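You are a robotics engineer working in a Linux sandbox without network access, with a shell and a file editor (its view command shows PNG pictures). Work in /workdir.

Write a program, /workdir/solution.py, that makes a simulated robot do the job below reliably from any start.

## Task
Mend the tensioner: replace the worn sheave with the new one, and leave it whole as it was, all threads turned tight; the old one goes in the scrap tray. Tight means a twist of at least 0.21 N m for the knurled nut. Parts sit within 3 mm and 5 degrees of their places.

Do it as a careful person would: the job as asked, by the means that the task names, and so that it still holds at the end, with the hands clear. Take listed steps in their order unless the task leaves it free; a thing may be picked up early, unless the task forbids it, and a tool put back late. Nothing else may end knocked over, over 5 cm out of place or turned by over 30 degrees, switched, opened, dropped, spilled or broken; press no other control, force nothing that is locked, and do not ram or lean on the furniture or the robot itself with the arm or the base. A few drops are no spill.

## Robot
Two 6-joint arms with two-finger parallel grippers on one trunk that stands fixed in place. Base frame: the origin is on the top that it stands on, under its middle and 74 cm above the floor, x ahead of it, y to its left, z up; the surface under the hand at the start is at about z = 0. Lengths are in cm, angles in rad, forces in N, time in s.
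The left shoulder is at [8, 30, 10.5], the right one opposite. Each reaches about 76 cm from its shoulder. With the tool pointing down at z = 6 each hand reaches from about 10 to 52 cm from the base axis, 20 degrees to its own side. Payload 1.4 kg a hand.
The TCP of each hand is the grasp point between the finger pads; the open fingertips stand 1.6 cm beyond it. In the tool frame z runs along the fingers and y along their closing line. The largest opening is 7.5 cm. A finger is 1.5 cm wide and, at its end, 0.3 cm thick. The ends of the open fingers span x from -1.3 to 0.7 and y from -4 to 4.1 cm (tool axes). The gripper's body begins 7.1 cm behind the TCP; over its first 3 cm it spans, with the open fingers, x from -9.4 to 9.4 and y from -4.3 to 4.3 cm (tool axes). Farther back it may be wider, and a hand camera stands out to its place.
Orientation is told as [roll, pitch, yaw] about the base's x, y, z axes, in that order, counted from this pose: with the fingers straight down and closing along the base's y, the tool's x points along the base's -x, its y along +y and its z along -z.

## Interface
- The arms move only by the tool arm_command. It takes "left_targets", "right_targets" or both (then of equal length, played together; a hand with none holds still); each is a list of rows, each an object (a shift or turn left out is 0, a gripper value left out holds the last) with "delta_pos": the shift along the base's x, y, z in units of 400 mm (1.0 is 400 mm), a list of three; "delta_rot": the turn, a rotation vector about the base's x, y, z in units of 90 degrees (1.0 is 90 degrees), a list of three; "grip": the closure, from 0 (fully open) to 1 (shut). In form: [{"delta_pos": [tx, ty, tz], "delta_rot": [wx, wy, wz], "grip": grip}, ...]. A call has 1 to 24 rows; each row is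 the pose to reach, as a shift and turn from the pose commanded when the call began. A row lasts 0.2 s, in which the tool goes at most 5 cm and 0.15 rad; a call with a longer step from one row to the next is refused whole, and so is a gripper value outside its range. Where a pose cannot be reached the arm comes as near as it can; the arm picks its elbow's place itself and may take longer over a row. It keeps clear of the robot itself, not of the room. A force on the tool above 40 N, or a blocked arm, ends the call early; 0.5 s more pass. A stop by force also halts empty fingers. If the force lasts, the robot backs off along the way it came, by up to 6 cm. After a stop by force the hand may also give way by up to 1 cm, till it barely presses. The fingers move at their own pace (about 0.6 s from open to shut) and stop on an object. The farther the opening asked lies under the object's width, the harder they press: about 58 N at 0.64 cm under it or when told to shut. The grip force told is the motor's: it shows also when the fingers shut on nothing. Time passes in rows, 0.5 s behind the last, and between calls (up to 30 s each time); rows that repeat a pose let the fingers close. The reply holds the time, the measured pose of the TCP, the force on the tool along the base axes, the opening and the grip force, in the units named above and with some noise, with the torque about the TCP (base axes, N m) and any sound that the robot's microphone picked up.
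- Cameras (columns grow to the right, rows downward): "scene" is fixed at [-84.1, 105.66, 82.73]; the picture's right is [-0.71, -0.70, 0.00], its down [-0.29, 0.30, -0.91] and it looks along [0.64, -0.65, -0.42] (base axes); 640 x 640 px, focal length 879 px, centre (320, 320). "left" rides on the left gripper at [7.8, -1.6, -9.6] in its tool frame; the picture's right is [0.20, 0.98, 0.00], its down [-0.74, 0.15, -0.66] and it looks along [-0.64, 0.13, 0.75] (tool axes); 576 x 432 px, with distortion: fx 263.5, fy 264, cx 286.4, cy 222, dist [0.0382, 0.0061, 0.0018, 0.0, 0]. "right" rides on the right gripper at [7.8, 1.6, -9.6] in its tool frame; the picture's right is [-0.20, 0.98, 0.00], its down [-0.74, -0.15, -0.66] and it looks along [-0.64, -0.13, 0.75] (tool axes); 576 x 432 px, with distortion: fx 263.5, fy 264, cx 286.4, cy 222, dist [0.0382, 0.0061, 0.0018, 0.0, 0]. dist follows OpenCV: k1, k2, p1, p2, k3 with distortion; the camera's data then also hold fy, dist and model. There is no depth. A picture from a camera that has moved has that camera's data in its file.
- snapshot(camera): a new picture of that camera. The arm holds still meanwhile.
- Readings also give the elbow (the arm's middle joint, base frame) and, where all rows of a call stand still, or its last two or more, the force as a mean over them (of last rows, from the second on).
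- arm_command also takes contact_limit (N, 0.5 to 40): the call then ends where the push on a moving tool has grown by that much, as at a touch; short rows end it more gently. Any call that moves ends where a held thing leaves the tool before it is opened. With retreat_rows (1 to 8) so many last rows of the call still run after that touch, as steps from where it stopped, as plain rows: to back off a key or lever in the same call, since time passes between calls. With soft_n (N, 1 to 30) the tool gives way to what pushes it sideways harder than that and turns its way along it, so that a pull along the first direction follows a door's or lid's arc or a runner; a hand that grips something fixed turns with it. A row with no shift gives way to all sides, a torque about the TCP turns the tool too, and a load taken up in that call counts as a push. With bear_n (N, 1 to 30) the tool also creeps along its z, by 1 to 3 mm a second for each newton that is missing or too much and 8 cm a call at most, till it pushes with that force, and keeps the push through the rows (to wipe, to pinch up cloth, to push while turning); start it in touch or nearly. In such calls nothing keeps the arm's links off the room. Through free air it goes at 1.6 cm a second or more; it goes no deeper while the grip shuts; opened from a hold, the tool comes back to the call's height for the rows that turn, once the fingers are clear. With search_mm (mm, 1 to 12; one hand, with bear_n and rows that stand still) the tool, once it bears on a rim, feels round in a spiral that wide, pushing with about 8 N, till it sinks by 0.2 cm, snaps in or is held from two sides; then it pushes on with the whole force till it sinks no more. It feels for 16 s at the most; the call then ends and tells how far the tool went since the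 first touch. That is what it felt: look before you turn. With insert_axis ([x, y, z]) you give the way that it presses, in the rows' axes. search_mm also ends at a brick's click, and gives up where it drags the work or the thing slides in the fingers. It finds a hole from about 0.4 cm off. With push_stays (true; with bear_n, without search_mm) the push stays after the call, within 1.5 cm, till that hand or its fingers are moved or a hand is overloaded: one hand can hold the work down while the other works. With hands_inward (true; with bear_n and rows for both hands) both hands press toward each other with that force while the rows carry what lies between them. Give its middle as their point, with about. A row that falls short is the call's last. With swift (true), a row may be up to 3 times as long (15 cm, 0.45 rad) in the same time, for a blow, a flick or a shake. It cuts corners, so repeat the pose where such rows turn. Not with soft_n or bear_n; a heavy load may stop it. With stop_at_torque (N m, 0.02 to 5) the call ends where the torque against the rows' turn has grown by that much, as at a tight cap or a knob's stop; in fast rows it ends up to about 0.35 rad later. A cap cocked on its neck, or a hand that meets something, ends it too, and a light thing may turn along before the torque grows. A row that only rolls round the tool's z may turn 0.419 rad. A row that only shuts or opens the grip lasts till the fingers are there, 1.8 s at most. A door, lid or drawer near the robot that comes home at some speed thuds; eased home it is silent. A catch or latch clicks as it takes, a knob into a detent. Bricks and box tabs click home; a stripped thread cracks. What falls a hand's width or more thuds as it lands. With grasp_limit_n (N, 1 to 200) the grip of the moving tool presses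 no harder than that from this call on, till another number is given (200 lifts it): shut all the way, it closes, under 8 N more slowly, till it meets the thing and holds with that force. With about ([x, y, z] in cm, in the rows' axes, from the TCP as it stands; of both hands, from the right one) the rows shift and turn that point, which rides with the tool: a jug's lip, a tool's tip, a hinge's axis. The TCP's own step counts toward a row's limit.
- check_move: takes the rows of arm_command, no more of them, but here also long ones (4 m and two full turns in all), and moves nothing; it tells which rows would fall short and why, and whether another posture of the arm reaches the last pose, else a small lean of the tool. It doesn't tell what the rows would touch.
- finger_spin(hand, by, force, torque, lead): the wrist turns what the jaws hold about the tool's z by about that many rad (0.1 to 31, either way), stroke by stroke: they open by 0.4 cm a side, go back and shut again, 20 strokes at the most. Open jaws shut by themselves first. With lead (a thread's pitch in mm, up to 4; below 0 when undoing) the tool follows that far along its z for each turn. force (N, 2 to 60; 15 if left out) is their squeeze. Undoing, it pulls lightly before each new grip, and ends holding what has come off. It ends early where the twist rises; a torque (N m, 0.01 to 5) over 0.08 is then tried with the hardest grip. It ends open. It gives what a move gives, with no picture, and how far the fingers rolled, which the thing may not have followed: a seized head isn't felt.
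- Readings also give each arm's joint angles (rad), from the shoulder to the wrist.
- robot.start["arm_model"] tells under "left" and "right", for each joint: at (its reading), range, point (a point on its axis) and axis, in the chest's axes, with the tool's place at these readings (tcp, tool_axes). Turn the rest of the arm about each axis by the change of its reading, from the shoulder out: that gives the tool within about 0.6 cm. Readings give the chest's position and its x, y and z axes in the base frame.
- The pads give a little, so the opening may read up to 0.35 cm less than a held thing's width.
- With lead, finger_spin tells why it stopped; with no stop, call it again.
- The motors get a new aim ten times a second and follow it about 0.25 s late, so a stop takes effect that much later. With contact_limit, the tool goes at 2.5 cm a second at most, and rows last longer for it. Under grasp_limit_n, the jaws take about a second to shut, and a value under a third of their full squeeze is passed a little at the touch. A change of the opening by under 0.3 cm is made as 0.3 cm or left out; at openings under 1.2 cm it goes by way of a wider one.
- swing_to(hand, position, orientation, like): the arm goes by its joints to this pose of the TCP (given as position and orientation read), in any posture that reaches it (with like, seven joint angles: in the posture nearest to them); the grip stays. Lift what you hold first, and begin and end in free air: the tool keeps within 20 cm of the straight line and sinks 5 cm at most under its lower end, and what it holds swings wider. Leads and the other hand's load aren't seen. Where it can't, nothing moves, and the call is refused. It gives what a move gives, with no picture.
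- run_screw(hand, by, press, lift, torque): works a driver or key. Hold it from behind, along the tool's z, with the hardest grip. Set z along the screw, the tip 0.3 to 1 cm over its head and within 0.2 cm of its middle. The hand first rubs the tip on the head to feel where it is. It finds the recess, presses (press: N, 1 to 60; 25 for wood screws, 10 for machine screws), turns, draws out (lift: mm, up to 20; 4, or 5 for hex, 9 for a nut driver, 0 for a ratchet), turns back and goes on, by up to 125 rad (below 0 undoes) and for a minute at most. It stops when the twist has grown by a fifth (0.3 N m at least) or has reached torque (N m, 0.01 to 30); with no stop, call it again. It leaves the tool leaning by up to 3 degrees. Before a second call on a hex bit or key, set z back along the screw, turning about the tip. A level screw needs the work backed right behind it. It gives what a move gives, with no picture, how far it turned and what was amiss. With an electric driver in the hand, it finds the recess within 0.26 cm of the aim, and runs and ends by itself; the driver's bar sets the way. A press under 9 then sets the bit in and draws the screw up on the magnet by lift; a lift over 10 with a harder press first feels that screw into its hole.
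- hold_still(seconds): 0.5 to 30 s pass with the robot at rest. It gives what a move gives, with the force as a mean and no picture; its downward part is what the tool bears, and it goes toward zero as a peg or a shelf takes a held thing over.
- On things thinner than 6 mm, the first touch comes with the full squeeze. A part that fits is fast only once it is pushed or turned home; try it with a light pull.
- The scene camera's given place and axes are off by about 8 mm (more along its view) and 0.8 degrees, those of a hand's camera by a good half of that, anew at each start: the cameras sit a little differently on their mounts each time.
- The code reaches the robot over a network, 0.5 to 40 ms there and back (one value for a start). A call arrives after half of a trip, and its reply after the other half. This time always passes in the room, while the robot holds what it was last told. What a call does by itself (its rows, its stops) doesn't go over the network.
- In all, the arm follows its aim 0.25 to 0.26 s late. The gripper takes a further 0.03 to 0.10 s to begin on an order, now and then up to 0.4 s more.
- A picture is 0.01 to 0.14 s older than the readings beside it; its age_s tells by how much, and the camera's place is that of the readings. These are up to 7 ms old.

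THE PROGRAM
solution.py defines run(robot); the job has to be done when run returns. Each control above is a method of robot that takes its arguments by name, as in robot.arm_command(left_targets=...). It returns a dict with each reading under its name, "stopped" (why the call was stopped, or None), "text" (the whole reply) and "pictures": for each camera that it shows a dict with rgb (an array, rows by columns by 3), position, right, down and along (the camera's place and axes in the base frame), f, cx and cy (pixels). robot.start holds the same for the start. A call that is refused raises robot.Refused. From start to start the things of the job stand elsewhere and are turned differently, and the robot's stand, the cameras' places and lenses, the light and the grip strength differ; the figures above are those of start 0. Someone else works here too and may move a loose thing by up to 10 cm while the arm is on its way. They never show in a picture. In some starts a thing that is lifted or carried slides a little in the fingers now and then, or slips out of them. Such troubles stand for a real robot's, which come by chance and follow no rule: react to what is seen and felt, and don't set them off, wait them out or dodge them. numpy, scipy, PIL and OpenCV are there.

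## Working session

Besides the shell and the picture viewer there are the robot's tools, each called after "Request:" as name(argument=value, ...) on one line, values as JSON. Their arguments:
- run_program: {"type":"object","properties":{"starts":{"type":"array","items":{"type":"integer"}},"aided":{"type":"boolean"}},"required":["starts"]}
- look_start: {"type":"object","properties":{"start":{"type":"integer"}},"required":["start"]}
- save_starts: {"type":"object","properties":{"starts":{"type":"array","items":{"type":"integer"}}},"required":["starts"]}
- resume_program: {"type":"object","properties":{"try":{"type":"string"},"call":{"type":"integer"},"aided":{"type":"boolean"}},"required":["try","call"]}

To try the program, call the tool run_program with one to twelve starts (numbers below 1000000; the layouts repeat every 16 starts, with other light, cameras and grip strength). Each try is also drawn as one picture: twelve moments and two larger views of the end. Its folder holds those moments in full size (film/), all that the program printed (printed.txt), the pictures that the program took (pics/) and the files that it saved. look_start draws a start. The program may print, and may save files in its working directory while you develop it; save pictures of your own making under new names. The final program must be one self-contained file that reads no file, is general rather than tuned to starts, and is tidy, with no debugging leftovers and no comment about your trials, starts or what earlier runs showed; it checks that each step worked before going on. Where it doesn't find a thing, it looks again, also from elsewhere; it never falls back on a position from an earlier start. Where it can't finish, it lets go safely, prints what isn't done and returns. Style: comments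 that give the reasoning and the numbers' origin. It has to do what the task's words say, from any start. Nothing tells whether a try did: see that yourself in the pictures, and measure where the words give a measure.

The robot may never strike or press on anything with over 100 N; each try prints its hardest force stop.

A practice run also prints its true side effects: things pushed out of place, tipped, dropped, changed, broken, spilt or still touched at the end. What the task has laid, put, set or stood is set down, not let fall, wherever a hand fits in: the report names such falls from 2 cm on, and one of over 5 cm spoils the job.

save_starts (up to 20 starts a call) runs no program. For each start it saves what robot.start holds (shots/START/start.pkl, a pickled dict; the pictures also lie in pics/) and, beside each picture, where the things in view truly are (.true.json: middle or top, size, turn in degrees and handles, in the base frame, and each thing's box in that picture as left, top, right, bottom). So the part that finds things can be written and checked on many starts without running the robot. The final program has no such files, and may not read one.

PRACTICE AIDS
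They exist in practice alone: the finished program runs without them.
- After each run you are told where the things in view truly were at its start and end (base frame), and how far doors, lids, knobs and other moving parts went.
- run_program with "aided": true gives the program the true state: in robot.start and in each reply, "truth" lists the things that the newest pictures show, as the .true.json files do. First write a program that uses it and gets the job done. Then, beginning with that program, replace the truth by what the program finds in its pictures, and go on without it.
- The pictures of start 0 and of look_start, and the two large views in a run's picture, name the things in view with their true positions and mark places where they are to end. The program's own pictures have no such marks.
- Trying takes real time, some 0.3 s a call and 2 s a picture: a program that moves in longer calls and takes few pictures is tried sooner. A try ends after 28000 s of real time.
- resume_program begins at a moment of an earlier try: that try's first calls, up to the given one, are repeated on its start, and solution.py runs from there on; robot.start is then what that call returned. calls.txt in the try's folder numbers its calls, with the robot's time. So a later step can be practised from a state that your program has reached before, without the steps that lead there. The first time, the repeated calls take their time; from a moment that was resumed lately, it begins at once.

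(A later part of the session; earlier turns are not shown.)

```bash
cd /workdir && ls -la . src dev dev/src_old runs | head -120 && wc -l src/* dev/*.py && cat src/a_geometry.py
```

```text
.:
total 64
drwxr-xr-x  8 agent agent  4096 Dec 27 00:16 .
drwxr-xr-x 22 root  root   4096 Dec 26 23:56 ..
drwxr-xr-x  3 agent agent  4096 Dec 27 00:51 dev
drwxr-xr-x  2 agent agent  4096 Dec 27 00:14 pics
drwxr-xr-x 21 agent agent  4096 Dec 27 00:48 runs
drwxr-xr-x 78 agent agent  4096 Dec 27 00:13 shots
-rw-r--r--  1 agent agent 32166 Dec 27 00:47 solution.py
drwxr-xr-x  2 agent agent  4096 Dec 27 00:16 src
drwxr-xr-x  3 agent agent  4096 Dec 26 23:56 start0

dev:
total 11116
drwxr-xr-x 3 agent agent     4096 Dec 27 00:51 .
drwxr-xr-x 8 agent agent     4096 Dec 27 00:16 ..
-rw-r--r-- 1 agent agent     1901 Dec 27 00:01 base.py
-rw-r--r-- 1 agent agent 11251632 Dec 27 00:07 cal1.pkl
-rw-r--r-- 1 agent agent     3375 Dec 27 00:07 cal1.py
-rw-r--r-- 1 agent agent     3338 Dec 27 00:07 cal2.pkl
-rw-r--r-- 1 agent agent     3065 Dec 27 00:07 cal2.py
-rw-r--r-- 1 agent agent    13407 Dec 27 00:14 cal3.pkl
-rw-r--r-- 1 agent agent     4258 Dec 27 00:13 cal3.py
-rw-r--r-- 1 agent agent      795 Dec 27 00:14 cal4.py
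-rw-r--r-- 1 agent agent     1669 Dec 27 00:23 dbg.py
-rw-r--r-- 1 agent agent     1551 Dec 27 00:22 err1.py
-rw-r--r-- 1 agent agent     2262 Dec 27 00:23 err2.py
-rw-r--r-- 1 agent agent     6576 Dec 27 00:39 exp4.py
-rw-r--r-- 1 agent agent     2537 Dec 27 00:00 explore1.py
-rw-r--r-- 1 agent agent      730 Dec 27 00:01 explore2.py
-rw-r--r-- 1 agent agent      987 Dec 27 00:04 explore3.py
-rw-r--r-- 1 agent agent     1556 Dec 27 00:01 kin.py
-rwxr-xr-x 1 agent agent       72 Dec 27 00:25 last.sh
-rw-r--r-- 1 agent agent      985 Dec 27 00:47 main.py
-rwxr-xr-x 1 agent agent      126 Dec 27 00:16 mk.sh
-rw-r--r-- 1 agent agent     1029 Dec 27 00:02 mont.py
-rw-r--r-- 1 agent agent      778 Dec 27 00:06 rough.py
drwxr-xr-x 2 agent agent     4096 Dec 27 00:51 src_old
-rw-r--r-- 1 agent agent     1098 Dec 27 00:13 tri.py
-rw-r--r-- 1 agent agent    11661 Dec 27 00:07 vis0.py

dev/src_old:
total 40
drwxr-xr-x 2 agent agent  4096 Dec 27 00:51 .
drwxr-xr-x 3 agent agent  4096 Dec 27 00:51 ..
-rw-r--r-- 1 agent agent  1486 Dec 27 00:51 a_geometry.py
-rw-r--r-- 1 agent agent 14094 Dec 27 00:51 b_vision.py
-rw-r--r-- 1 agent agent  1732 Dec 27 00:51 c_shapes.py
-rw-r--r-- 1 agent agent  5624 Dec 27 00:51 d_arm.py

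runs:
total 84
drwxr-xr-x 21 agent agent 4096 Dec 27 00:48 .
drwxr-xr-x  8 agent agent 4096 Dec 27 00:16 ..
drwxr-xr-x  4 agent agent 4096 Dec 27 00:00 002_start0
drwxr-xr-x  4 agent agent 4096 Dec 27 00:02 003_start0
drwxr-xr-x  4 agent agent 4096 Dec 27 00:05 004_start5
drwxr-xr-x  5 agent agent 4096 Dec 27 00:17 008_start0
drwxr-xr-x  5 agent agent 4096 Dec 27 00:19 009_start0
drwxr-xr-x  5 agent agent 4096 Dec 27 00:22 010_start0
drwxr-xr-x  5 agent agent 4096 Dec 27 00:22 010_start3
drwxr-xr-x  5 agent agent 4096 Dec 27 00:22 010_start4
drwxr-xr-x  5 agent agent 4096 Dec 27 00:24 011_start0
drwxr-xr-x  5 agent agent 4096 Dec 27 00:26 012_start0
drwxr-xr-x  5 agent agent 4096 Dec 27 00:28 013_start0
drwxr-xr-x  5 agent agent 4096 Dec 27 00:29 014_start0
drwxr-xr-x  5 agent agent 4096 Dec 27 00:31 015_start0
drwxr-xr-x  5 agent agent 4096 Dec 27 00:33 016_start0
drwxr-xr-x  5 agent agent 4096 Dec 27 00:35 017_start0
drwxr-xr-x  5 agent agent 4096 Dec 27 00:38 018_start0
drwxr-xr-x  5 agent agent 4096 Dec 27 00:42 019_start0
drwxr-xr-x  5 agent agent 4096 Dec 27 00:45 020_start0
drwxr-xr-x  4 agent agent 4096 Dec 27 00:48 021_start0

src:
total 48
drwxr-xr-x 2 agent agent  4096 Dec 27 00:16 .
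drwxr-xr-x 8 agent agent  4096 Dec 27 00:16 ..
-rw-r--r-- 1 agent agent  1585 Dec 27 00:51 a_geometry.py
-rw-r--r-- 1 agent agent 17129 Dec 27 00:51 b_vision.py
-rw-r--r-- 1 agent agent  4869 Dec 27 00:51 c_shapes.py
-rw-r--r-- 1 agent agent  5624 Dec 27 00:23 d_arm.py
   75 src/a_geometry.py
  327 src/b_vision.py
   87 src/c_shapes.py
  123 src/d_arm.py
   36 dev/base.py
   54 dev/cal1.py
   54 dev/cal2.py
   66 dev/cal3.py
   12 dev/cal4.py
   30 dev/dbg.py
   24 dev/err1.py
   33 dev/err2.py
   99 dev/exp4.py
   55 dev/explore1.py
   28 dev/explore2.py
   19 dev/explore3.py
   34 dev/kin.py
   23 dev/main.py
   19 dev/mont.py
   13 dev/rough.py
   24 dev/tri.py
  215 dev/vis0.py
 1450 total
from functools import lru_cache
from itertools import product

import cv2
import numpy as np
from scipy.linalg import block_diag
from scipy.spatial import ConvexHull
from scipy.spatial.transform import Rotation

# ---------------------------------------------------------------- poses (4 x 4, cm and rad)
DEG = np.pi / 180
UP = np.array([0., 0., 1.])
DOWN = np.diag([-1., 1., -1.])      # the tool's axes at orientation [0, 0, 0]


def frame(R=np.eye(3), p=(0, 0, 0)):
    T = np.eye(4)
    T[:3, :3], T[:3, 3] = R, p
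    return T


def inv(T):
    return frame(T[:3, :3].T, -T[:3, :3].T @ T[:3, 3])


def apply(T, points):
    return np.asarray(points) @ T[:3, :3].T + T[:3, 3]


def turn(vector):
    return Rotation.from_rotvec(vector).as_matrix()


def rotvec(R):
    return Rotation.from_matrix(R).as_rotvec()


def twist(x):
    return frame(turn(x[3:]), x[:3])


def untwist(T):
    return np.r_[T[:3, 3], rotvec(T[:3, :3])]


def at(x, y, z=0., yaw=0.):
    return frame(turn([0, 0, yaw]), (x, y, z))


def gap(A, B):
    """Shift and turn, in base axes, that take pose A to pose B."""
    return np.r_[B[:3, 3] - A[:3, 3], rotvec(B[:3, :3] @ A[:3, :3].T)]


def moved(T, x):
    """Pose T shifted by x[:3] and turned about its own origin by x[3:], in base axes."""
    return frame(turn(x[3:]) @ T[:3, :3], T[:3, 3] + x[:3])


def raised(T, dz):
    return at(0, 0, dz) @ T


def yaw_of(T):
    return np.arctan2(-T[0, 1], T[1, 1])


def wrap(angle, period=2 * np.pi):
    return (angle + period / 2) % period - period / 2


def norm(v):
    return float(np.linalg.norm(v))
```

```bash
cd /workdir && cat src/b_vision.py
```

```text
# ---------------------------------------------------------------- colours
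TABLE, BLUE, YELLOW, BROWN, RED, BRASS, BLACK, STEEL, GREY, FINGER, HOLE = range(11)
PAINT = np.array([
    [0, 0, -.05, .02, .025, .25],
    [-.27, -.33, -.8, .08, .08, .35],
    [.11, .36, -.3, .04, .08, .25],
    [.14, .21, -.8, .04, .06, .3],
    [.55, .26, -.85, .12, .08, .3],
    [.11, .26, -.8, .07, .08, .45],
    [0, 0, -1.6, .06, .06, .45],
    [-.01, -.03, -.6, .03, .04, .45],
    [-.01, -.03, -.65, .02, .025, .3],
    [0, 0, -1.25, .04, .04, .3],
    [.07, .15, -1.6, .08, .12, .45]])


def tone(colour):
    total = colour.sum(-1) + 0.15
    r, g, b = np.moveaxis(colour, -1, 0)
    return np.stack([(r - g) / total, ((r + g) / 2 - b) / total, np.log(total / 3.15)], -1)


def likeness(tones, material):
    paint = PAINT[material]
    off = (((tones - paint[..., :3]) / paint[..., 3:]) ** 2).sum(-1)
    return (1 + off / 5) ** -4 / paint[..., 3:].prod(-1)


# ---------------------------------------------------------------- shapes
class Solid:
    """A rigid shape, made of upright cylinders (x, y, z0, z1, radius, bore radius, material)
    and convex hulls (corners, material)."""

    def __init__(self, cylinders=(), hulls=()):
        self.cylinders = np.array(cylinders, float).reshape(-1, 7)
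        self.materials = [int(m) for m in self.cylinders[:, 6]] + [m for _, m in hulls]
        self.hulls = []
        for corners, _ in hulls:
            hull = ConvexHull(np.array(corners, float))
            planes = hull.equations
            ridges = np.array([(*np.delete(hull.simplices[i], k), i, j)
                               for i, row in enumerate(hull.neighbors) for k, j in enumerate(row)
                               if i < j and planes[i, :3] @ planes[j, :3] < 0.99999])
            self.hulls.append((np.unique(planes.round(6), axis=0), hull.points[ridges[:, :2]],
                               planes[ridges[:, 2:]]))

    def distance(self, points):
        """How far each point lies outside, at least; bores count as filled."""
        x, y, z0, z1, r = self.cylinders.T[:5, :, None]
        px, py, pz = points.T
        pieces = [np.maximum(np.hypot(px - x, py - y) - r, np.maximum(z0 - pz, pz - z1))]
        pieces += [(planes[:, :3] @ points.T + planes[:, 3:]).max(0)[None] for planes, _, _ in self.hulls]
        return np.concatenate(pieces).min(0)

    def hits(self, eye, rays):
        """How far along each ray each piece is met (inf: not at all)."""
        x, y, z0, z1, r, bore = self.cylinders.T[:6, :, None]
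        ox, oy = eye[0] - x, eye[1] - y
        flat = rays[:, 0] ** 2 + rays[:, 1] ** 2 + 1e-12
        mid = -(ox * rays[:, 0] + oy * rays[:, 1]) / flat
        half, hollow = np.sqrt(np.maximum(mid ** 2 - (ox ** 2 + oy ** 2 - np.array([r, bore]) ** 2) / flat, 0))
        ends = (np.array([z0, z1]) - eye[2]) / (rays[:, 2] + 1e-12)
        enter = np.maximum(mid - half, ends.min(0))
        enter = [np.where(abs(enter - mid) < hollow, mid + hollow, enter)]
        leave = [np.minimum(mid + half, ends.max(0))]
        for planes, _, _ in self.hulls:
            rate = planes[:, :3] @ rays.T + 1e-12
            t = -(planes[:, :3] @ eye + planes[:, 3])[:, None] / rate
            enter.append(np.where(rate < 0, t, -np.inf).max(0)[None])
            leave.append(np.where(rate > 0, t, np.inf).min(0)[None])
        enter, leave = np.concatenate(enter), np.concatenate(leave)
        return np.where((enter < leave) & (enter > 0), enter, np.inf)

    def outline(self, eye, pitch):
        """Rows (point, tangent, piece) on each piece's silhouette, `pitch` rad apart."""
        rows = []

        def line(a, b, piece):
            n = max(1, int(norm(b - a) / (pitch * norm((a + b) / 2 - eye))))
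            s = (np.arange(n)[:, None] + 0.5) / n
            rows.append(np.c_[a + s * (b - a), np.tile(np.r_[b - a, piece], (n, 1))])

        for piece, (x, y, z0, z1, r, bore, _) in enumerate(self.cylinders):
            v = eye[:2] - (x, y)
            n = max(10, int(2 * np.pi * r / (pitch * norm(eye - (x, y, z1)))))
            a = np.arange(n) * 2 * np.pi / n
            ring = np.c_[np.cos(a), np.sin(a)]
            for z, face_seen in ((z0, eye[2] < z0), (z1, eye[2] > z1)):
                for radius, c in ((r, ring[(ring @ v > r) != face_seen]),
                                  (bore, ring[((ring @ v > bore) == face_seen) & (bore > 0)])):
                    one = np.ones(len(c))
                    rows.append(np.c_[c * radius + (x, y), z * one, -c[:, 1], c[:, 0], 0 * one, piece * one])
            if norm(v) > r and z1 - z0 > 0.15:
                for side in (-1, 1):
                    a = np.arctan2(v[1], v[0]) + side * np.arccos(r / norm(v))
                    foot = np.array([x + r * np.cos(a), y + r * np.sin(a), z0])
                    line(foot, foot + (z1 - z0) * UP, piece)
        for piece, (_, ridges, faces) in enumerate(self.hulls, len(self.cylinders)):
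            seen = faces[..., :3] @ eye + faces[..., 3] > 0
            for a, b in ridges[seen[:, 0] != seen[:, 1]]:
                line(a, b, piece)
        return np.concatenate(rows)


# ---------------------------------------------------------------- pictures
class View:
    """A picture with its lens; colours are taken relative to the pale bench top."""

    def __init__(self, picture):
        rgb = picture['rgb']
        self.size = np.array(rgb.shape[1::-1])
        self.focal = np.array([picture['f'], picture.get('fy', picture['f'])])
        self.centre = np.array([picture['cx'], picture['cy']])
        self.dist = np.array(picture.get('dist', np.zeros(5)), float)
        axes = np.array([picture['right'], picture['down'], picture['along']]).T
        self.pose = frame(Rotation.from_matrix(axes).as_matrix(), picture['position'])
        some = rgb[::4, ::4].reshape(-1, 3).astype(float)
        pale = some[(np.ptp(some, axis=1) < 0.3 * some.max(1)) & (some.mean(1) > 100)]
        self.white = np.median(pale, 0) if len(pale) > 100 else np.full(3, 170.)
        self.rgb = (rgb / self.white).astype(np.float32)
        self._maps = None

    def pixels(self, points):
        """Where points, given in the camera's axes, show (OpenCV's lens model)."""
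        x, y = np.moveaxis(points[..., :2] / np.maximum(points[..., 2:], 1e-3), -1, 0)
        k1, k2, p1, p2, k3 = self.dist
        r2 = x * x + y * y
        k = 1 + r2 * (k1 + r2 * (k2 + r2 * k3))
        u = x * k + 2 * p1 * x * y + p2 * (r2 + 2 * x * x)
        v = y * k + p1 * (r2 + 2 * y * y) + 2 * p2 * x * y
        return np.stack([u, v], -1) * self.focal + self.centre

    def inside(self, uv, margin=0):
        return ((uv >= margin) & (uv <= self.size - 1 - margin)).all(-1)

    def shows(self, materials, uv):
        """0 to 1: how well the picture at uv agrees with the materials."""
        if self._maps is None:
            tones = tone(cv2.GaussianBlur(self.rgb, (0, 0), 0.8))
            like = np.stack([likeness(tones, m) for m in range(len(PAINT))]).astype(np.float32)
            self._maps = np.stack([cv2.blur(m, (3, 3)) for m in like / (like + 20)])
        u, v = np.moveaxis(np.clip(uv, 0, self.size - 1).round().astype(int), -1, 0)
        return self._maps[materials, v, u] * self.inside(uv)


def first_hit(bodies, rays):
    """Index of the piece that each camera ray meets first; -1 for none."""
    depth = np.concatenate([solid.hits(inv(T)[:3, 3], rays @ T[:3, :3]) for solid, T in bodies])
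    return np.where(np.isfinite(depth.min(0)), depth.argmin(0), -1)


def materials_of(bodies):
    """The material of each piece, and last that of the background."""
    return np.array([m for solid, _ in bodies for m in solid.materials] + [TABLE])


class Edges:
    """The points at which bodies (solid, pose in the camera) should show a change of colour."""

    def __init__(self, view, bodies, wanted, pitch=4):
        focal = view.focal[0]
        first = np.cumsum([0] + [len(solid.materials) for solid, _ in bodies])
        rows = [np.zeros((0, 11))]
        for i in wanted:
            solid, T = bodies[i]
            o = solid.outline(inv(T)[:3, 3], pitch / focal)
            rows.append(np.c_[apply(T, o[:, :3]), o[:, 3:6] @ T[:3, :3].T, o[:, 6] + first[i],
                              np.full(len(o), i), o[:, :3]])
        rows = np.concatenate(rows)
        rows = rows[(rows[:, 2] > 1) & view.inside(view.pixels(rows[:, :3]), 4)]
        materials = materials_of(bodies)
        ray = rows[:, :3] / rows[:, 2:3]
        along = rows[:, 3:5] - ray[:, :2] * rows[:, 5:6]
        out = np.c_[-along[:, 1], along[:, 0], np.zeros(len(rows))]
        out /= focal * np.linalg.norm(out, axis=1)[:, None] + 1e-12     # one pixel across the edge
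        a, b = first_hit(bodies, ray - 0.05 * out), first_hit(bodies, ray + 0.05 * out)
        flip = b == rows[:, 6]
        out[flip] *= -1
        a, b = np.where(flip, b, a), np.where(flip, a, b)
        keep = np.flatnonzero((a == rows[:, 6]) & (materials[a] != materials[b]))
        for piece, side in ((a, -2.5), (b, 2.5)):       # a second edge this near would blur into it
            keep = keep[materials[first_hit(bodies, ray[keep] + side * out[keep])] == materials[piece[keep]]]
        self.body, self.local = rows[keep, 7].astype(int), rows[keep, 8:]
        self.inner, self.outer = materials[a[keep]], materials[b[keep]]
        self.uv = view.pixels(ray[keep])
        normal = view.pixels(ray[keep] + out[keep]) - self.uv
        self.normal = normal / np.linalg.norm(normal, axis=1)[:, None]

    def measure(self, view, reach):
        """Offsets (px) to the picture's edges within `reach`, and which of them were found."""
        if not len(self.uv):
            return np.zeros(0), np.zeros(0, bool)
        s = np.arange(-reach - 4, reach + 4.01, 0.5)
        uv = self.uv[:, None] + self.normal[:, None] * s[:, None]
        colours = cv2.remap(view.rgb, uv.astype(np.float32), None, cv2.INTER_LINEAR,
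                            borderMode=cv2.BORDER_REPLICATE)
        tones = tone(colours)
        a, b = likeness(tones, self.inner[:, None]), likeness(tones, self.outer[:, None])
        # Outside, a colour that is neither's (the leaflet, the room) counts half.
        weight = view.inside(uv) / (a + b + 3)
        a, b = np.cumsum(a * weight, 1), np.cumsum((b + 1.5) * weight, 1)
        j, n = np.arange(8, len(s) - 8), np.arange(len(uv))
        score = np.minimum(a[:, j - 1] - a[:, j - 7], b[:, j + 6] - b[:, j]) / 6
        best = (score - 0.15 * (s[j] / reach) ** 2).argmax(1)
        # The steepest change from the one side's colour to the other's gives the fraction of a pixel.
        window = colours[n[:, None], j[best, None] + np.arange(-7, 8)]
        step = window[:, 10:14].mean(1) - window[:, 1:5].mean(1)
        slope = cv2.GaussianBlur(((window[:, 2:] - window[:, :-2]) * step[:, None]).sum(-1), (5, 1), 1)
        peak = slope[:, 2:-2].argmax(1) + 2
        lo, mid, hi = slope[n, peak - 1], slope[n, peak], slope[n, peak + 1]
        fraction = np.clip((lo - hi) / np.minimum(2 * (lo + hi - 2 * mid), -1e-9), -1, 1)
        found = (score[n, best] > 0.4) & (mid >= np.maximum(lo, hi)) & (np.linalg.norm(step, axis=1) > 0.1)
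        return s[j[best]] + (peak - 6 + fraction) / 2, found


class Body:
    """A solid in a fit. Its pose is in the base frame, or in the tool's if it is `carried`.
    `spread` (6, own axes) frees the pose; one that is not `used` only hides others."""

    def __init__(self, solid, pose, carried=False, spread=None, used=True):
        self.solid, self.pose, self.carried, self.spread, self.used = solid, pose, carried, spread, used
        self.expected = self.matched = 0

    def in_camera(self, tool, mount):
        return self.solid, inv(mount) @ (self.pose if self.carried else inv(tool) @ self.pose)


def share(bodies):
    """The share of these bodies' edges that a fit found; a few edges alone prove little."""
    return sum(b.matched for b in bodies) / (sum(b.expected for b in bodies) + 5)


def fit(view, tool, doubt, mount, bodies, reaches, start=None):
    """Gauss-Newton fit of the tool's pose (covariance `doubt`, base axes) and of the free bodies to
    the picture's edges, sought within fewer pixels each round. Gives the pose and its covariance."""
    free = [b for b in bodies if b.spread is not None]
    priors = [tool] + [b.pose for b in free]
    axes = np.kron(np.eye(2), tool[:3, :3])
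    stiff = block_diag(np.linalg.inv(axes.T @ doubt @ axes), *[np.diag(1 / b.spread ** 2) for b in free])
    wanted = [i for i, b in enumerate(bodies) if b.used]
    tool = tool if start is None else start
    for reach in reaches:
        edges = Edges(view, [b.in_camera(tool, mount) for b in bodies], wanted)
        offset, found = edges.measure(view, reach)
        seen = edges.uv + edges.normal * offset[:, None]
        fixed = ~np.array([b.carried for b in bodies])[edges.body]
        for _ in range(4):
            T = np.array([b.in_camera(tool, mount)[1] for b in bodies])[edges.body]
            P = np.einsum('nij,nj->ni', T[:, :3, :3], edges.local) + T[:, :3, 3]
            miss = ((view.pixels(P) - seen) * edges.normal).sum(1)
            slope = np.c_[edges.normal, -(edges.normal * P[:, :2]).sum(1) / P[:, 2]] * view.focal[0] / P[:, 2:]
            g = slope @ mount[:3, :3].T
            columns = [-np.c_[g, np.cross(apply(mount, P), g)] * fixed[:, None]]
            g = np.einsum('nij,ni->nj', T[:, :3, :3], slope)
            columns += [np.c_[g, np.cross(edges.local, g)] * (edges.body == bodies.index(b))[:, None] for b in free]
            J = np.hstack(columns)
            # Neighbouring points err together, so each counts as if it were good to 1 px only.
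            weight = found / (1 + (miss / (reach / 4)) ** 2)
            drift = np.concatenate([untwist(inv(a) @ b) for a, b in zip(priors, [tool] + [b.pose for b in free])])
            H = J.T @ (J * weight[:, None]) + stiff
            x = -np.linalg.solve(H, J.T @ (weight * miss) + stiff @ drift).reshape(-1, 6)
            tool = tool @ twist(x[0])
            for b, step in zip(free, x[1:]):
                b.pose = b.pose @ twist(step)
    for i, b in enumerate(bodies):
        own = edges.body == i
        b.expected, b.matched = own.sum(), (own & found & (abs(miss) < 1.2)).sum()
    DBG.fit(view, edges, -miss, found, seen)
    return tool, axes @ np.linalg.inv(H)[:6, :6] @ axes.T


def rough_turn(view, edges, reach=50):
    """The turn of the camera that lays the edges roughly between their colours."""
    if len(edges.uv) < 10:
        return np.eye(3)
    grid = np.mgrid[-reach:reach + 1:2, -reach:reach + 1:2].reshape(2, -1).T
    best = []
    for roll in np.arange(-6, 7, 3) * DEG:
        score = 1
        for side, material in ((-3, edges.inner), (3, edges.outer)):
            uv = (edges.uv + side * edges.normal - view.centre) @ turn(roll * UP)[:2, :2].T + view.centre
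            score = score * view.shows(material, uv + grid[:, None])
        score = score.mean(1)
        best.append((score.max(), roll, *(grid[score.argmax()] / view.focal)))
    _, roll, du, dv = max(best)
    return (turn([-dv, du, 0]) @ turn(roll * UP)).T


# ---------------------------------------------------------------- searching a picture
CELL = 0.5
GROUND = np.moveaxis(np.mgrid[0:56:CELL, -56:56:CELL], 0, -1)     # all that the hands can reach


def level(view, camera, known, z):
    """The cells of GROUND at height z: their pixels, and the material of the known body that
    their rays meet (TABLE for none)."""
    rays = apply(inv(camera), np.dstack([GROUND, np.full(GROUND.shape[:2], z)]))
    uv = view.pixels(rays)
    shown = view.inside(uv) & (rays[..., 2] > 1) & (np.hypot(rays[..., 0], rays[..., 1]) < 1.5 * rays[..., 2])
    uv[~shown] = -1
    expected = np.full(shown.shape, TABLE)
    expected[shown] = materials_of(known)[first_hit(known, rays[shown])]
    return uv, expected


def sightings(view, camera, known, kind, z):
    """Likely poses, best first, of a thing of this kind lying on a level at height z: patches of its
    colour and size, ringed by another colour, that no known body accounts for."""
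    uv, expected = level(view, camera, known, z + 0.6 * kind.height)
    evidence = view.shows(kind.paint, uv) * (1 - view.shows(expected, uv)) * (expected != kind.paint)
    n = int((kind.radius + 2.5) / CELL)
    cells = np.mgrid[-n:n + 1, -n:n + 1].reshape(2, -1).T * CELL
    yaws = [0] if kind.round else np.arange(-90, 90, 6) * DEG
    scores = []
    for yaw in yaws:
        outside = kind.margin(cells @ turn(yaw * UP)[:2, :2]).reshape(2 * n + 1, -1)
        core, ring = outside < 0, (outside > 0.6) & (outside < 1.8)
        scores.append(cv2.filter2D(evidence, -1, core / core.sum() - ring / ring.sum(), borderType=cv2.BORDER_CONSTANT))
    score, yaw = np.max(scores, 0), np.take(yaws, np.argmax(scores, 0))
    for _ in range(3):
        best = np.unravel_index(score.argmax(), score.shape)
        if score[best] < 0.15:
            return
        yield at(*GROUND[best], z, yaw[best])
        score[np.linalg.norm(GROUND - GROUND[best], axis=-1) < 3] = 0
```

```bash
cd /workdir && cat src/c_shapes.py
```

```text
# ---------------------------------------------------------------- the parts' drawings
# All sizes were measured on the parts with the hand cameras. A part's origin is the middle of its
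# underside, and the fingers close along its y.
POST_Y = 5.5
STACK_Z = (1.83, 4.22, 5.16, 7.53)      # seats of sheave, spacer, sheave, spacer on each post
BAR_Z, NUT_Z = 8.47, 9.46
SHOULDER_Z, STUD_TOP = 8.5, 10.57       # where a post's shaft ends, and where its thread does
TRAY_FLOOR = 0.4


def box(hx, hy, z0, z1, x=0., y=0.):
    return [(x + a * hx, y + b * hy, z) for a in (-1, 1) for b in (-1, 1) for z in (z0, z1)]


class Kind:
    """What things of one kind share. `half` is the footprint: (radius,) or (half length, half width).
    The fingers take it where it is `width` wide, with their tips at height `tips` and the middle of
    the touch at height `pads`. On its way onto a post it first has to find the step at `mouth`."""

    def __init__(self, solid, paint, half, height, width=0., tips=0., pads=0., mouth=0.):
        self.solid, self.paint, self.half, self.height = solid, paint, np.array(half), height
        self.width, self.tips, self.pads, self.mouth = width, tips, pads, mouth
        self.round, self.radius = len(half) == 1, norm(half)
        self.opening = width + 1.6      # leaves 0.8 a side, over twice the arm's lag
        grid = np.mgrid[-10:10.1:0.5, -10:10.1:0.5].reshape(2, -1).T
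        rim = grid[abs(self.margin(grid) + 0.2) < 0.3]
        self.skin = np.array([(x, y, z) for x, y in rim[::2] for z in (0, height)])

    def margin(self, xy):
        """How far points lie outside the footprint."""
        return np.hypot(*xy.T) - self.radius if self.round else (abs(xy) - self.half).max(1)


def sheave_kind(paint):
    # The rim is wider than the fingers open, so a sheave is taken by its hub.
    solid = Solid([(0, 0, .04, .25, 4.5, 0, paint), (0, 0, 1.03, 1.22, 4.5, 0, paint), (0, 0, 0, 1.23, 3.9, 0, paint),
                   (0, 0, .01, 2.36, 1.78, 0, paint), (0, 0, 2.36, 2.362, 1.2, 0, STEEL)])
    return Kind(solid, paint, (4.5,), 2.36, 3.6, 1.5, 1.9, SHOULDER_Z)


def tray_kind():
    walls = [box(.15, 5.75, 3, 3.2, x=s * 7.35) + box(.15, 5.25, 0, .4, x=s * 6.6) for s in (-1, 1)]
    walls += [box(6.5, .15, 3, 3.2, y=s * 6.6) + box(6, .15, 0, .4, y=s * 5.85) for s in (-1, 1)]
    return Kind(Solid([], [(corners, GREY) for corners in walls + [box(6.6, 5.85, 0, TRAY_FLOOR)]]), GREY, (7.3, 6.55), 3.2)


SHEAVE, WORN, TRAY = sheave_kind(YELLOW), sheave_kind(BROWN), tray_kind()
SPACER = Kind(Solid([(0, 0, 0, .92, 1.34, .85, BLACK)]), BLACK, (1.34,), .92, 2.7, .22, .55, SHOULDER_Z)
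NUT = Kind(Solid([(0, 0, 0, .53, .8, 0, BRASS), (0, 0, .53, 1.38, 1.46, 0, BRASS), (0, 0, 1.38, 1.382, .42, 0, HOLE)]),
           BRASS, (1.46,), 1.38, 2.85, .42, .95, STUD_TOP)
BAR = Kind(Solid([], [(box(7.49, 1.49, 0, .97), RED)]), RED, (7.49, 1.49), .97, 3., .2, .55, STUD_TOP)
PLATE = Kind(Solid(
    [(a * 4.9, b * 10.4, 1.2, top, r, 0, STEEL) for a in (-1, 1) for b in (-1, 1) for top, r in ((1.3, .65), (1.58, .46))]
    + [(0, b * POST_Y, 1.2, top, r, 0, STEEL) for b in (-1, 1) for top, r in ((SHOULDER_Z - .1, .75), (STUD_TOP, .4))],
    [(box(5.98, 11.48, .15, 1.) + box(5.78, 11.28, 0, 1.2), BLUE)]), BLUE, (6, 11.5), 1.2)

# The mast, the arms' feet and their mounting plates, as far out as the robot itself refuses to go.
ROBOT = Solid([(0, 0, 0, 60, 5.5, 0, GREY)] + [(6, y, 0, 14, 6.2, 0, GREY) for y in (-30, 30)],
              [(box(4, 10.5, 0, .5, 6, y), GREY) for y in (-30, 30)])

# Cuts through a finger, from the tip up: near x, far x, z, then its outer and inner face at the near
# and at the far edge (from the pad's plane).
FINGER_CUTS = [(.62, -.59, 1.49, .27, 0, .27, 0), (.63, -2.89, -1.2, .74, .06, .36, .06),
               (.64, -4.1, -2.5, 1.27, .37, .67, .17), (.65, -5.8, -4.88, 2.25, .45, 1., .05),
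               (.65, -6., -5.6, 2.45, .6, 2., .6)]
TIP = 1.5


def finger_cuts(opening, side):
    return [[(x, side * (opening / 2 + t), z) for x, t in ((near, a), (near, b), (far, c), (far, d))]
            for near, far, z, a, b, c, d in FINGER_CUTS]


@lru_cache(64)
def hand_solids(opening):
    """The fingers' ends, whose outline is sharp, and the rest of the gripper, in the tool's frame."""
    sides = [finger_cuts(opening, side) for side in (-1, 1)]
    return (Solid([], [(cuts[i] + cuts[i + 1], FINGER) for cuts in sides for i in (0, 1)]),
            Solid([], [(sum(cuts[2:], []), FINGER) for cuts in sides] + [(box(3.2, 7.2, -9, -5.6, x=-2.6), FINGER)]))


def hand_skin(opening):
    """Points on the fingers and on the gripper's body (its stated size), in the tool's frame."""
    body = [(x, y, -7.1) for x in np.linspace(-9.4, 9.4, 9) for y in np.linspace(-4.3, 4.3, 5)]
    return np.array([p for side in (-1, 1) for cut in finger_cuts(opening, side) for p in cut] + body)
```

```bash
cd /workdir && cat src/d_arm.py; cat dev/dbg.py; cat dev/mk.sh; cat dev/last.sh
```

```text
# ---------------------------------------------------------------- an arm
JOINTS = [0, 1, 3, 4, 5, 6]
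FAULTS = np.repeat([.035, .015, .2, .01, .7, .02], [6, 6, 3, 3, 3, 3])
PLAY = np.repeat([.06, .003], 3)


class Arm:
    def __init__(self, robot, name):
        self.robot, self.name, self.side = robot, name, 1 if name == 'left' else -1
        start = robot.start
        model, chest = start['arm_model'][name], np.array(start['chest position'])
        self.home, self.limits = np.array(model['at'])[JOINTS], np.array(model['range'])[JOINTS]
        self.points, self.axes = np.array(model['point'])[JOINTS] + chest, np.array(model['axis'])[JOINTS]
        self.axes /= np.linalg.norm(self.axes, axis=1)[:, None]
        self.rest = frame(Rotation.from_matrix(np.array(model['tool_axes']).T).as_matrix(), model['tcp'] + chest)
        self.foot = self.points[0, :2]
        self.take(start)
        self.aim = self.read
        self.told_mount = self.mount = inv(self.read) @ View(start['pictures'][name]).pose
        self.faults, self.doubt, self.residue = np.zeros(len(FAULTS)), np.diag(FAULTS ** 2), np.zeros(6)
        self.held = None

    def take(self, reply):
        n = self.name
        self.reply = reply
        self.read = frame(Rotation.from_euler('xyz', reply[n + '_orientation']).as_matrix() @ DOWN, reply[n + '_position'])
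        self.joints = np.array(reply[n + '_joint angles'])[JOINTS]
        self.opening = reply[n + '_grip_width']
        self.force = np.array(reply[n + '_ft_force'])

    def levers(self, q):
        T, J = self.forward(q)
        base = np.eye(6)
        base[:3, 3:] = np.cross(np.eye(3), T[:3, 3] - np.r_[self.foot, 0]).T
        return np.hstack([J, J * (q - self.home), np.kron(np.eye(2), T[:3, :3]), base])

    def error(self, q):
        return self.levers(q) @ self.faults + self.residue

    def learn(self, true):
        A, error = self.levers(self.joints), gap(self.read, true)
        gain = self.doubt @ A.T @ np.linalg.inv(A @ self.doubt @ A.T + np.diag(PLAY ** 2))
        self.faults = self.faults + gain @ (error - A @ self.faults)
        self.doubt = self.doubt - gain @ A @ self.doubt
        self.residue = error - A @ self.faults

    @property
    def pose(self):
        return moved(self.read, self.error(self.joints))

    def as_read(self, T):
        q = self.solve(T)
        return moved(T, -self.error(self.joints if q is None else q))

    def forward(self, q):
        T, columns = np.eye(4), []
        for point, axis, R in zip(self.points, self.axes, turn(self.axes * (q - self.home)[:, None])):
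            columns.append((apply(T, point), T[:3, :3] @ axis))
            T = T @ frame(R, point - R @ point)
        T = T @ self.rest
        point, axis = np.array(columns).transpose(1, 0, 2)
        return T, np.c_[np.cross(axis, T[:3, 3] - point), axis].T

    def solve(self, T):
        scale = np.array([1, 1, 1, 20, 20, 20])
        heading = np.arctan2(*(T[:2, 3] - self.foot)[::-1])
        q = self.home.copy()
        q[0] = heading * self.axes[0, 2]
        q[5] = wrap(yaw_of(T) - heading) * self.axes[5, 2]
        for _ in range(40):
            now, J = self.forward(q)
            miss, J = gap(now, T) * scale, J * scale[:, None]
            if norm(miss) < 0.005:
                return q
            step = np.linalg.solve(J.T @ J + 0.5 * np.eye(6), J.T @ miss)
            q += step * min(1, 0.4 / abs(step).max())
        return None

    def slack(self, T):
        q = self.solve(self.as_read(T))
        return -1 if q is None else np.minimum(q - self.limits[:, 0], self.limits[:, 1] - q).min()

    def heading(self, point):
        return np.arctan2(*(np.asarray(point)[:2] - self.foot)[::-1])

    def facing(self, point, tilt=0., spin=0.):
        return frame(turn(self.heading(point) * UP) @ turn([0, -tilt, 0]) @ turn(spin * UP) @ DOWN, point)

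    def send(self, aims, grip=None, **options):
        for i in range(0, len(aims), 24):
            rows = []
            for T in aims[i:i + 24]:
                x = gap(self.aim, T)
                rows.append({'delta_pos': (x[:3] / 40).tolist(), 'delta_rot': (x[3:] / (np.pi / 2)).tolist()})
                if grip is not None:
                    rows[-1]['grip'] = grip
            self.take(self.robot.arm_command(**{self.name + '_targets': rows}, **options))
            short = bool(self.reply['stopped']) or 'out of reach' in self.reply['text']
            self.aim = self.read if short or 'bear_n' in options or 'soft_n' in options else T
            DBG.sent(self, T, options)
            if short:
                return False
        return True

    def line(self, aim, step=2., hold=0):
        x = gap(self.aim, aim)
        n = int(np.ceil(max(norm(x[:3]) / step, norm(x[3:]) / 0.1, 1e-9)))
        return [moved(self.aim, x * k / n) for k in range(1, n + 1)] + [aim] * hold

    def go(self, T, step=2., hold=0, grip=None, **options):
        return self.send(self.line(self.as_read(T), step, hold), grip, **options)

    def swing(self, T, grip=None):
        a, b = self.solve(self.aim), self.solve(self.as_read(T))
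        path = [self.forward(a + (b - a) * s)[0] for s in np.linspace(0, 1, 11)]
        steps = np.array([gap(p, q) for p, q in zip(path, path[1:])])
        n = int(np.ceil(10 * max(np.linalg.norm(steps[:, :3], axis=1).max() / 3, np.linalg.norm(steps[:, 3:], axis=1).max() / 0.12, 1e-9)))
        return self.send([self.forward(a + (b - a) * k / n)[0] for k in range(1, n + 1)], grip)

    def grip(self, opening, **options):
        return self.send([self.aim], float(np.clip(1 - opening / 7.5, 0, 1)), **options)


import pickle, os, time
np.set_printoptions(suppress=True, linewidth=200, precision=2)
_say=print
_log=open('log.txt','a')
def print(*a,**k): _say(*a,**k,file=_log,flush=True)
class DBG:
    n=0; last=None; pics=True; robot=None
    @staticmethod
    def fit(view,edges,off,found,seen): DBG.last=(view,edges,off,found,seen)
    @staticmethod
    def draw(tag='',sc=2,path=None):
        view,e,off,found,seen=DBG.last
        im=cv2.resize(np.clip(view.rgb*view.white,0,255).astype(np.uint8)[:,:,::-1],None,fx=sc,fy=sc,interpolation=cv2.INTER_CUBIC)
        for u,s,n,o,g in zip(e.uv,seen,e.normal,off,found):
            p=s-n*o
            q=tuple(np.round(((p+.5)*sc-.5)*16).astype(int))
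            cv2.circle(im,q,18,((0,255,0) if abs(o)<1.2 else (255,255,0)) if g else (255,0,255),-1,cv2.LINE_AA,4)
        if path: cv2.imwrite(path,im); return
        os.makedirs('fit',exist_ok=True)
        cv2.imwrite(f'fit/{DBG.n:03d}_{tag}.jpg',im,[cv2.IMWRITE_JPEG_QUALITY,85]); DBG.n+=1
    @staticmethod
    def extra(r): return [l for l in r['text'].split('\n') if not (l.startswith(('t:','left_','right_','chest')) or 'joints allow' in l)]
    @staticmethod
    def sent(arm,T,options):
        x=gap(T,arm.read)
        print(f"   [{arm.robot._n}] t={arm.reply['t']} {arm.name[0]} pos",arm.pose[:3,3],'lag',x[:3],np.degrees(x[3:]).round(1),'F',arm.force,'w',arm.opening,arm.reply[arm.name+'_finger_force'],options or '',arm.reply['stopped'] or '',DBG.extra(arm.reply) or '')
    @staticmethod
    def truth(r,*names):
        for t in r.get('truth') or []:
            if t['name'] in names: print('      truth',t['name'],t['centre'],'yaw',t['yaw'],'tilt',t['tilt'])
#!/bin/sh
cat src/a_geometry.py dev/dbg.py src/b_vision.py src/c_shapes.py src/d_arm.py dev/exp4.py dev/main.py > solution.py
#!/bin/sh
d=$(ls -d /workdir/runs/* | tail -1); echo $d; cat $d/log.txt
```

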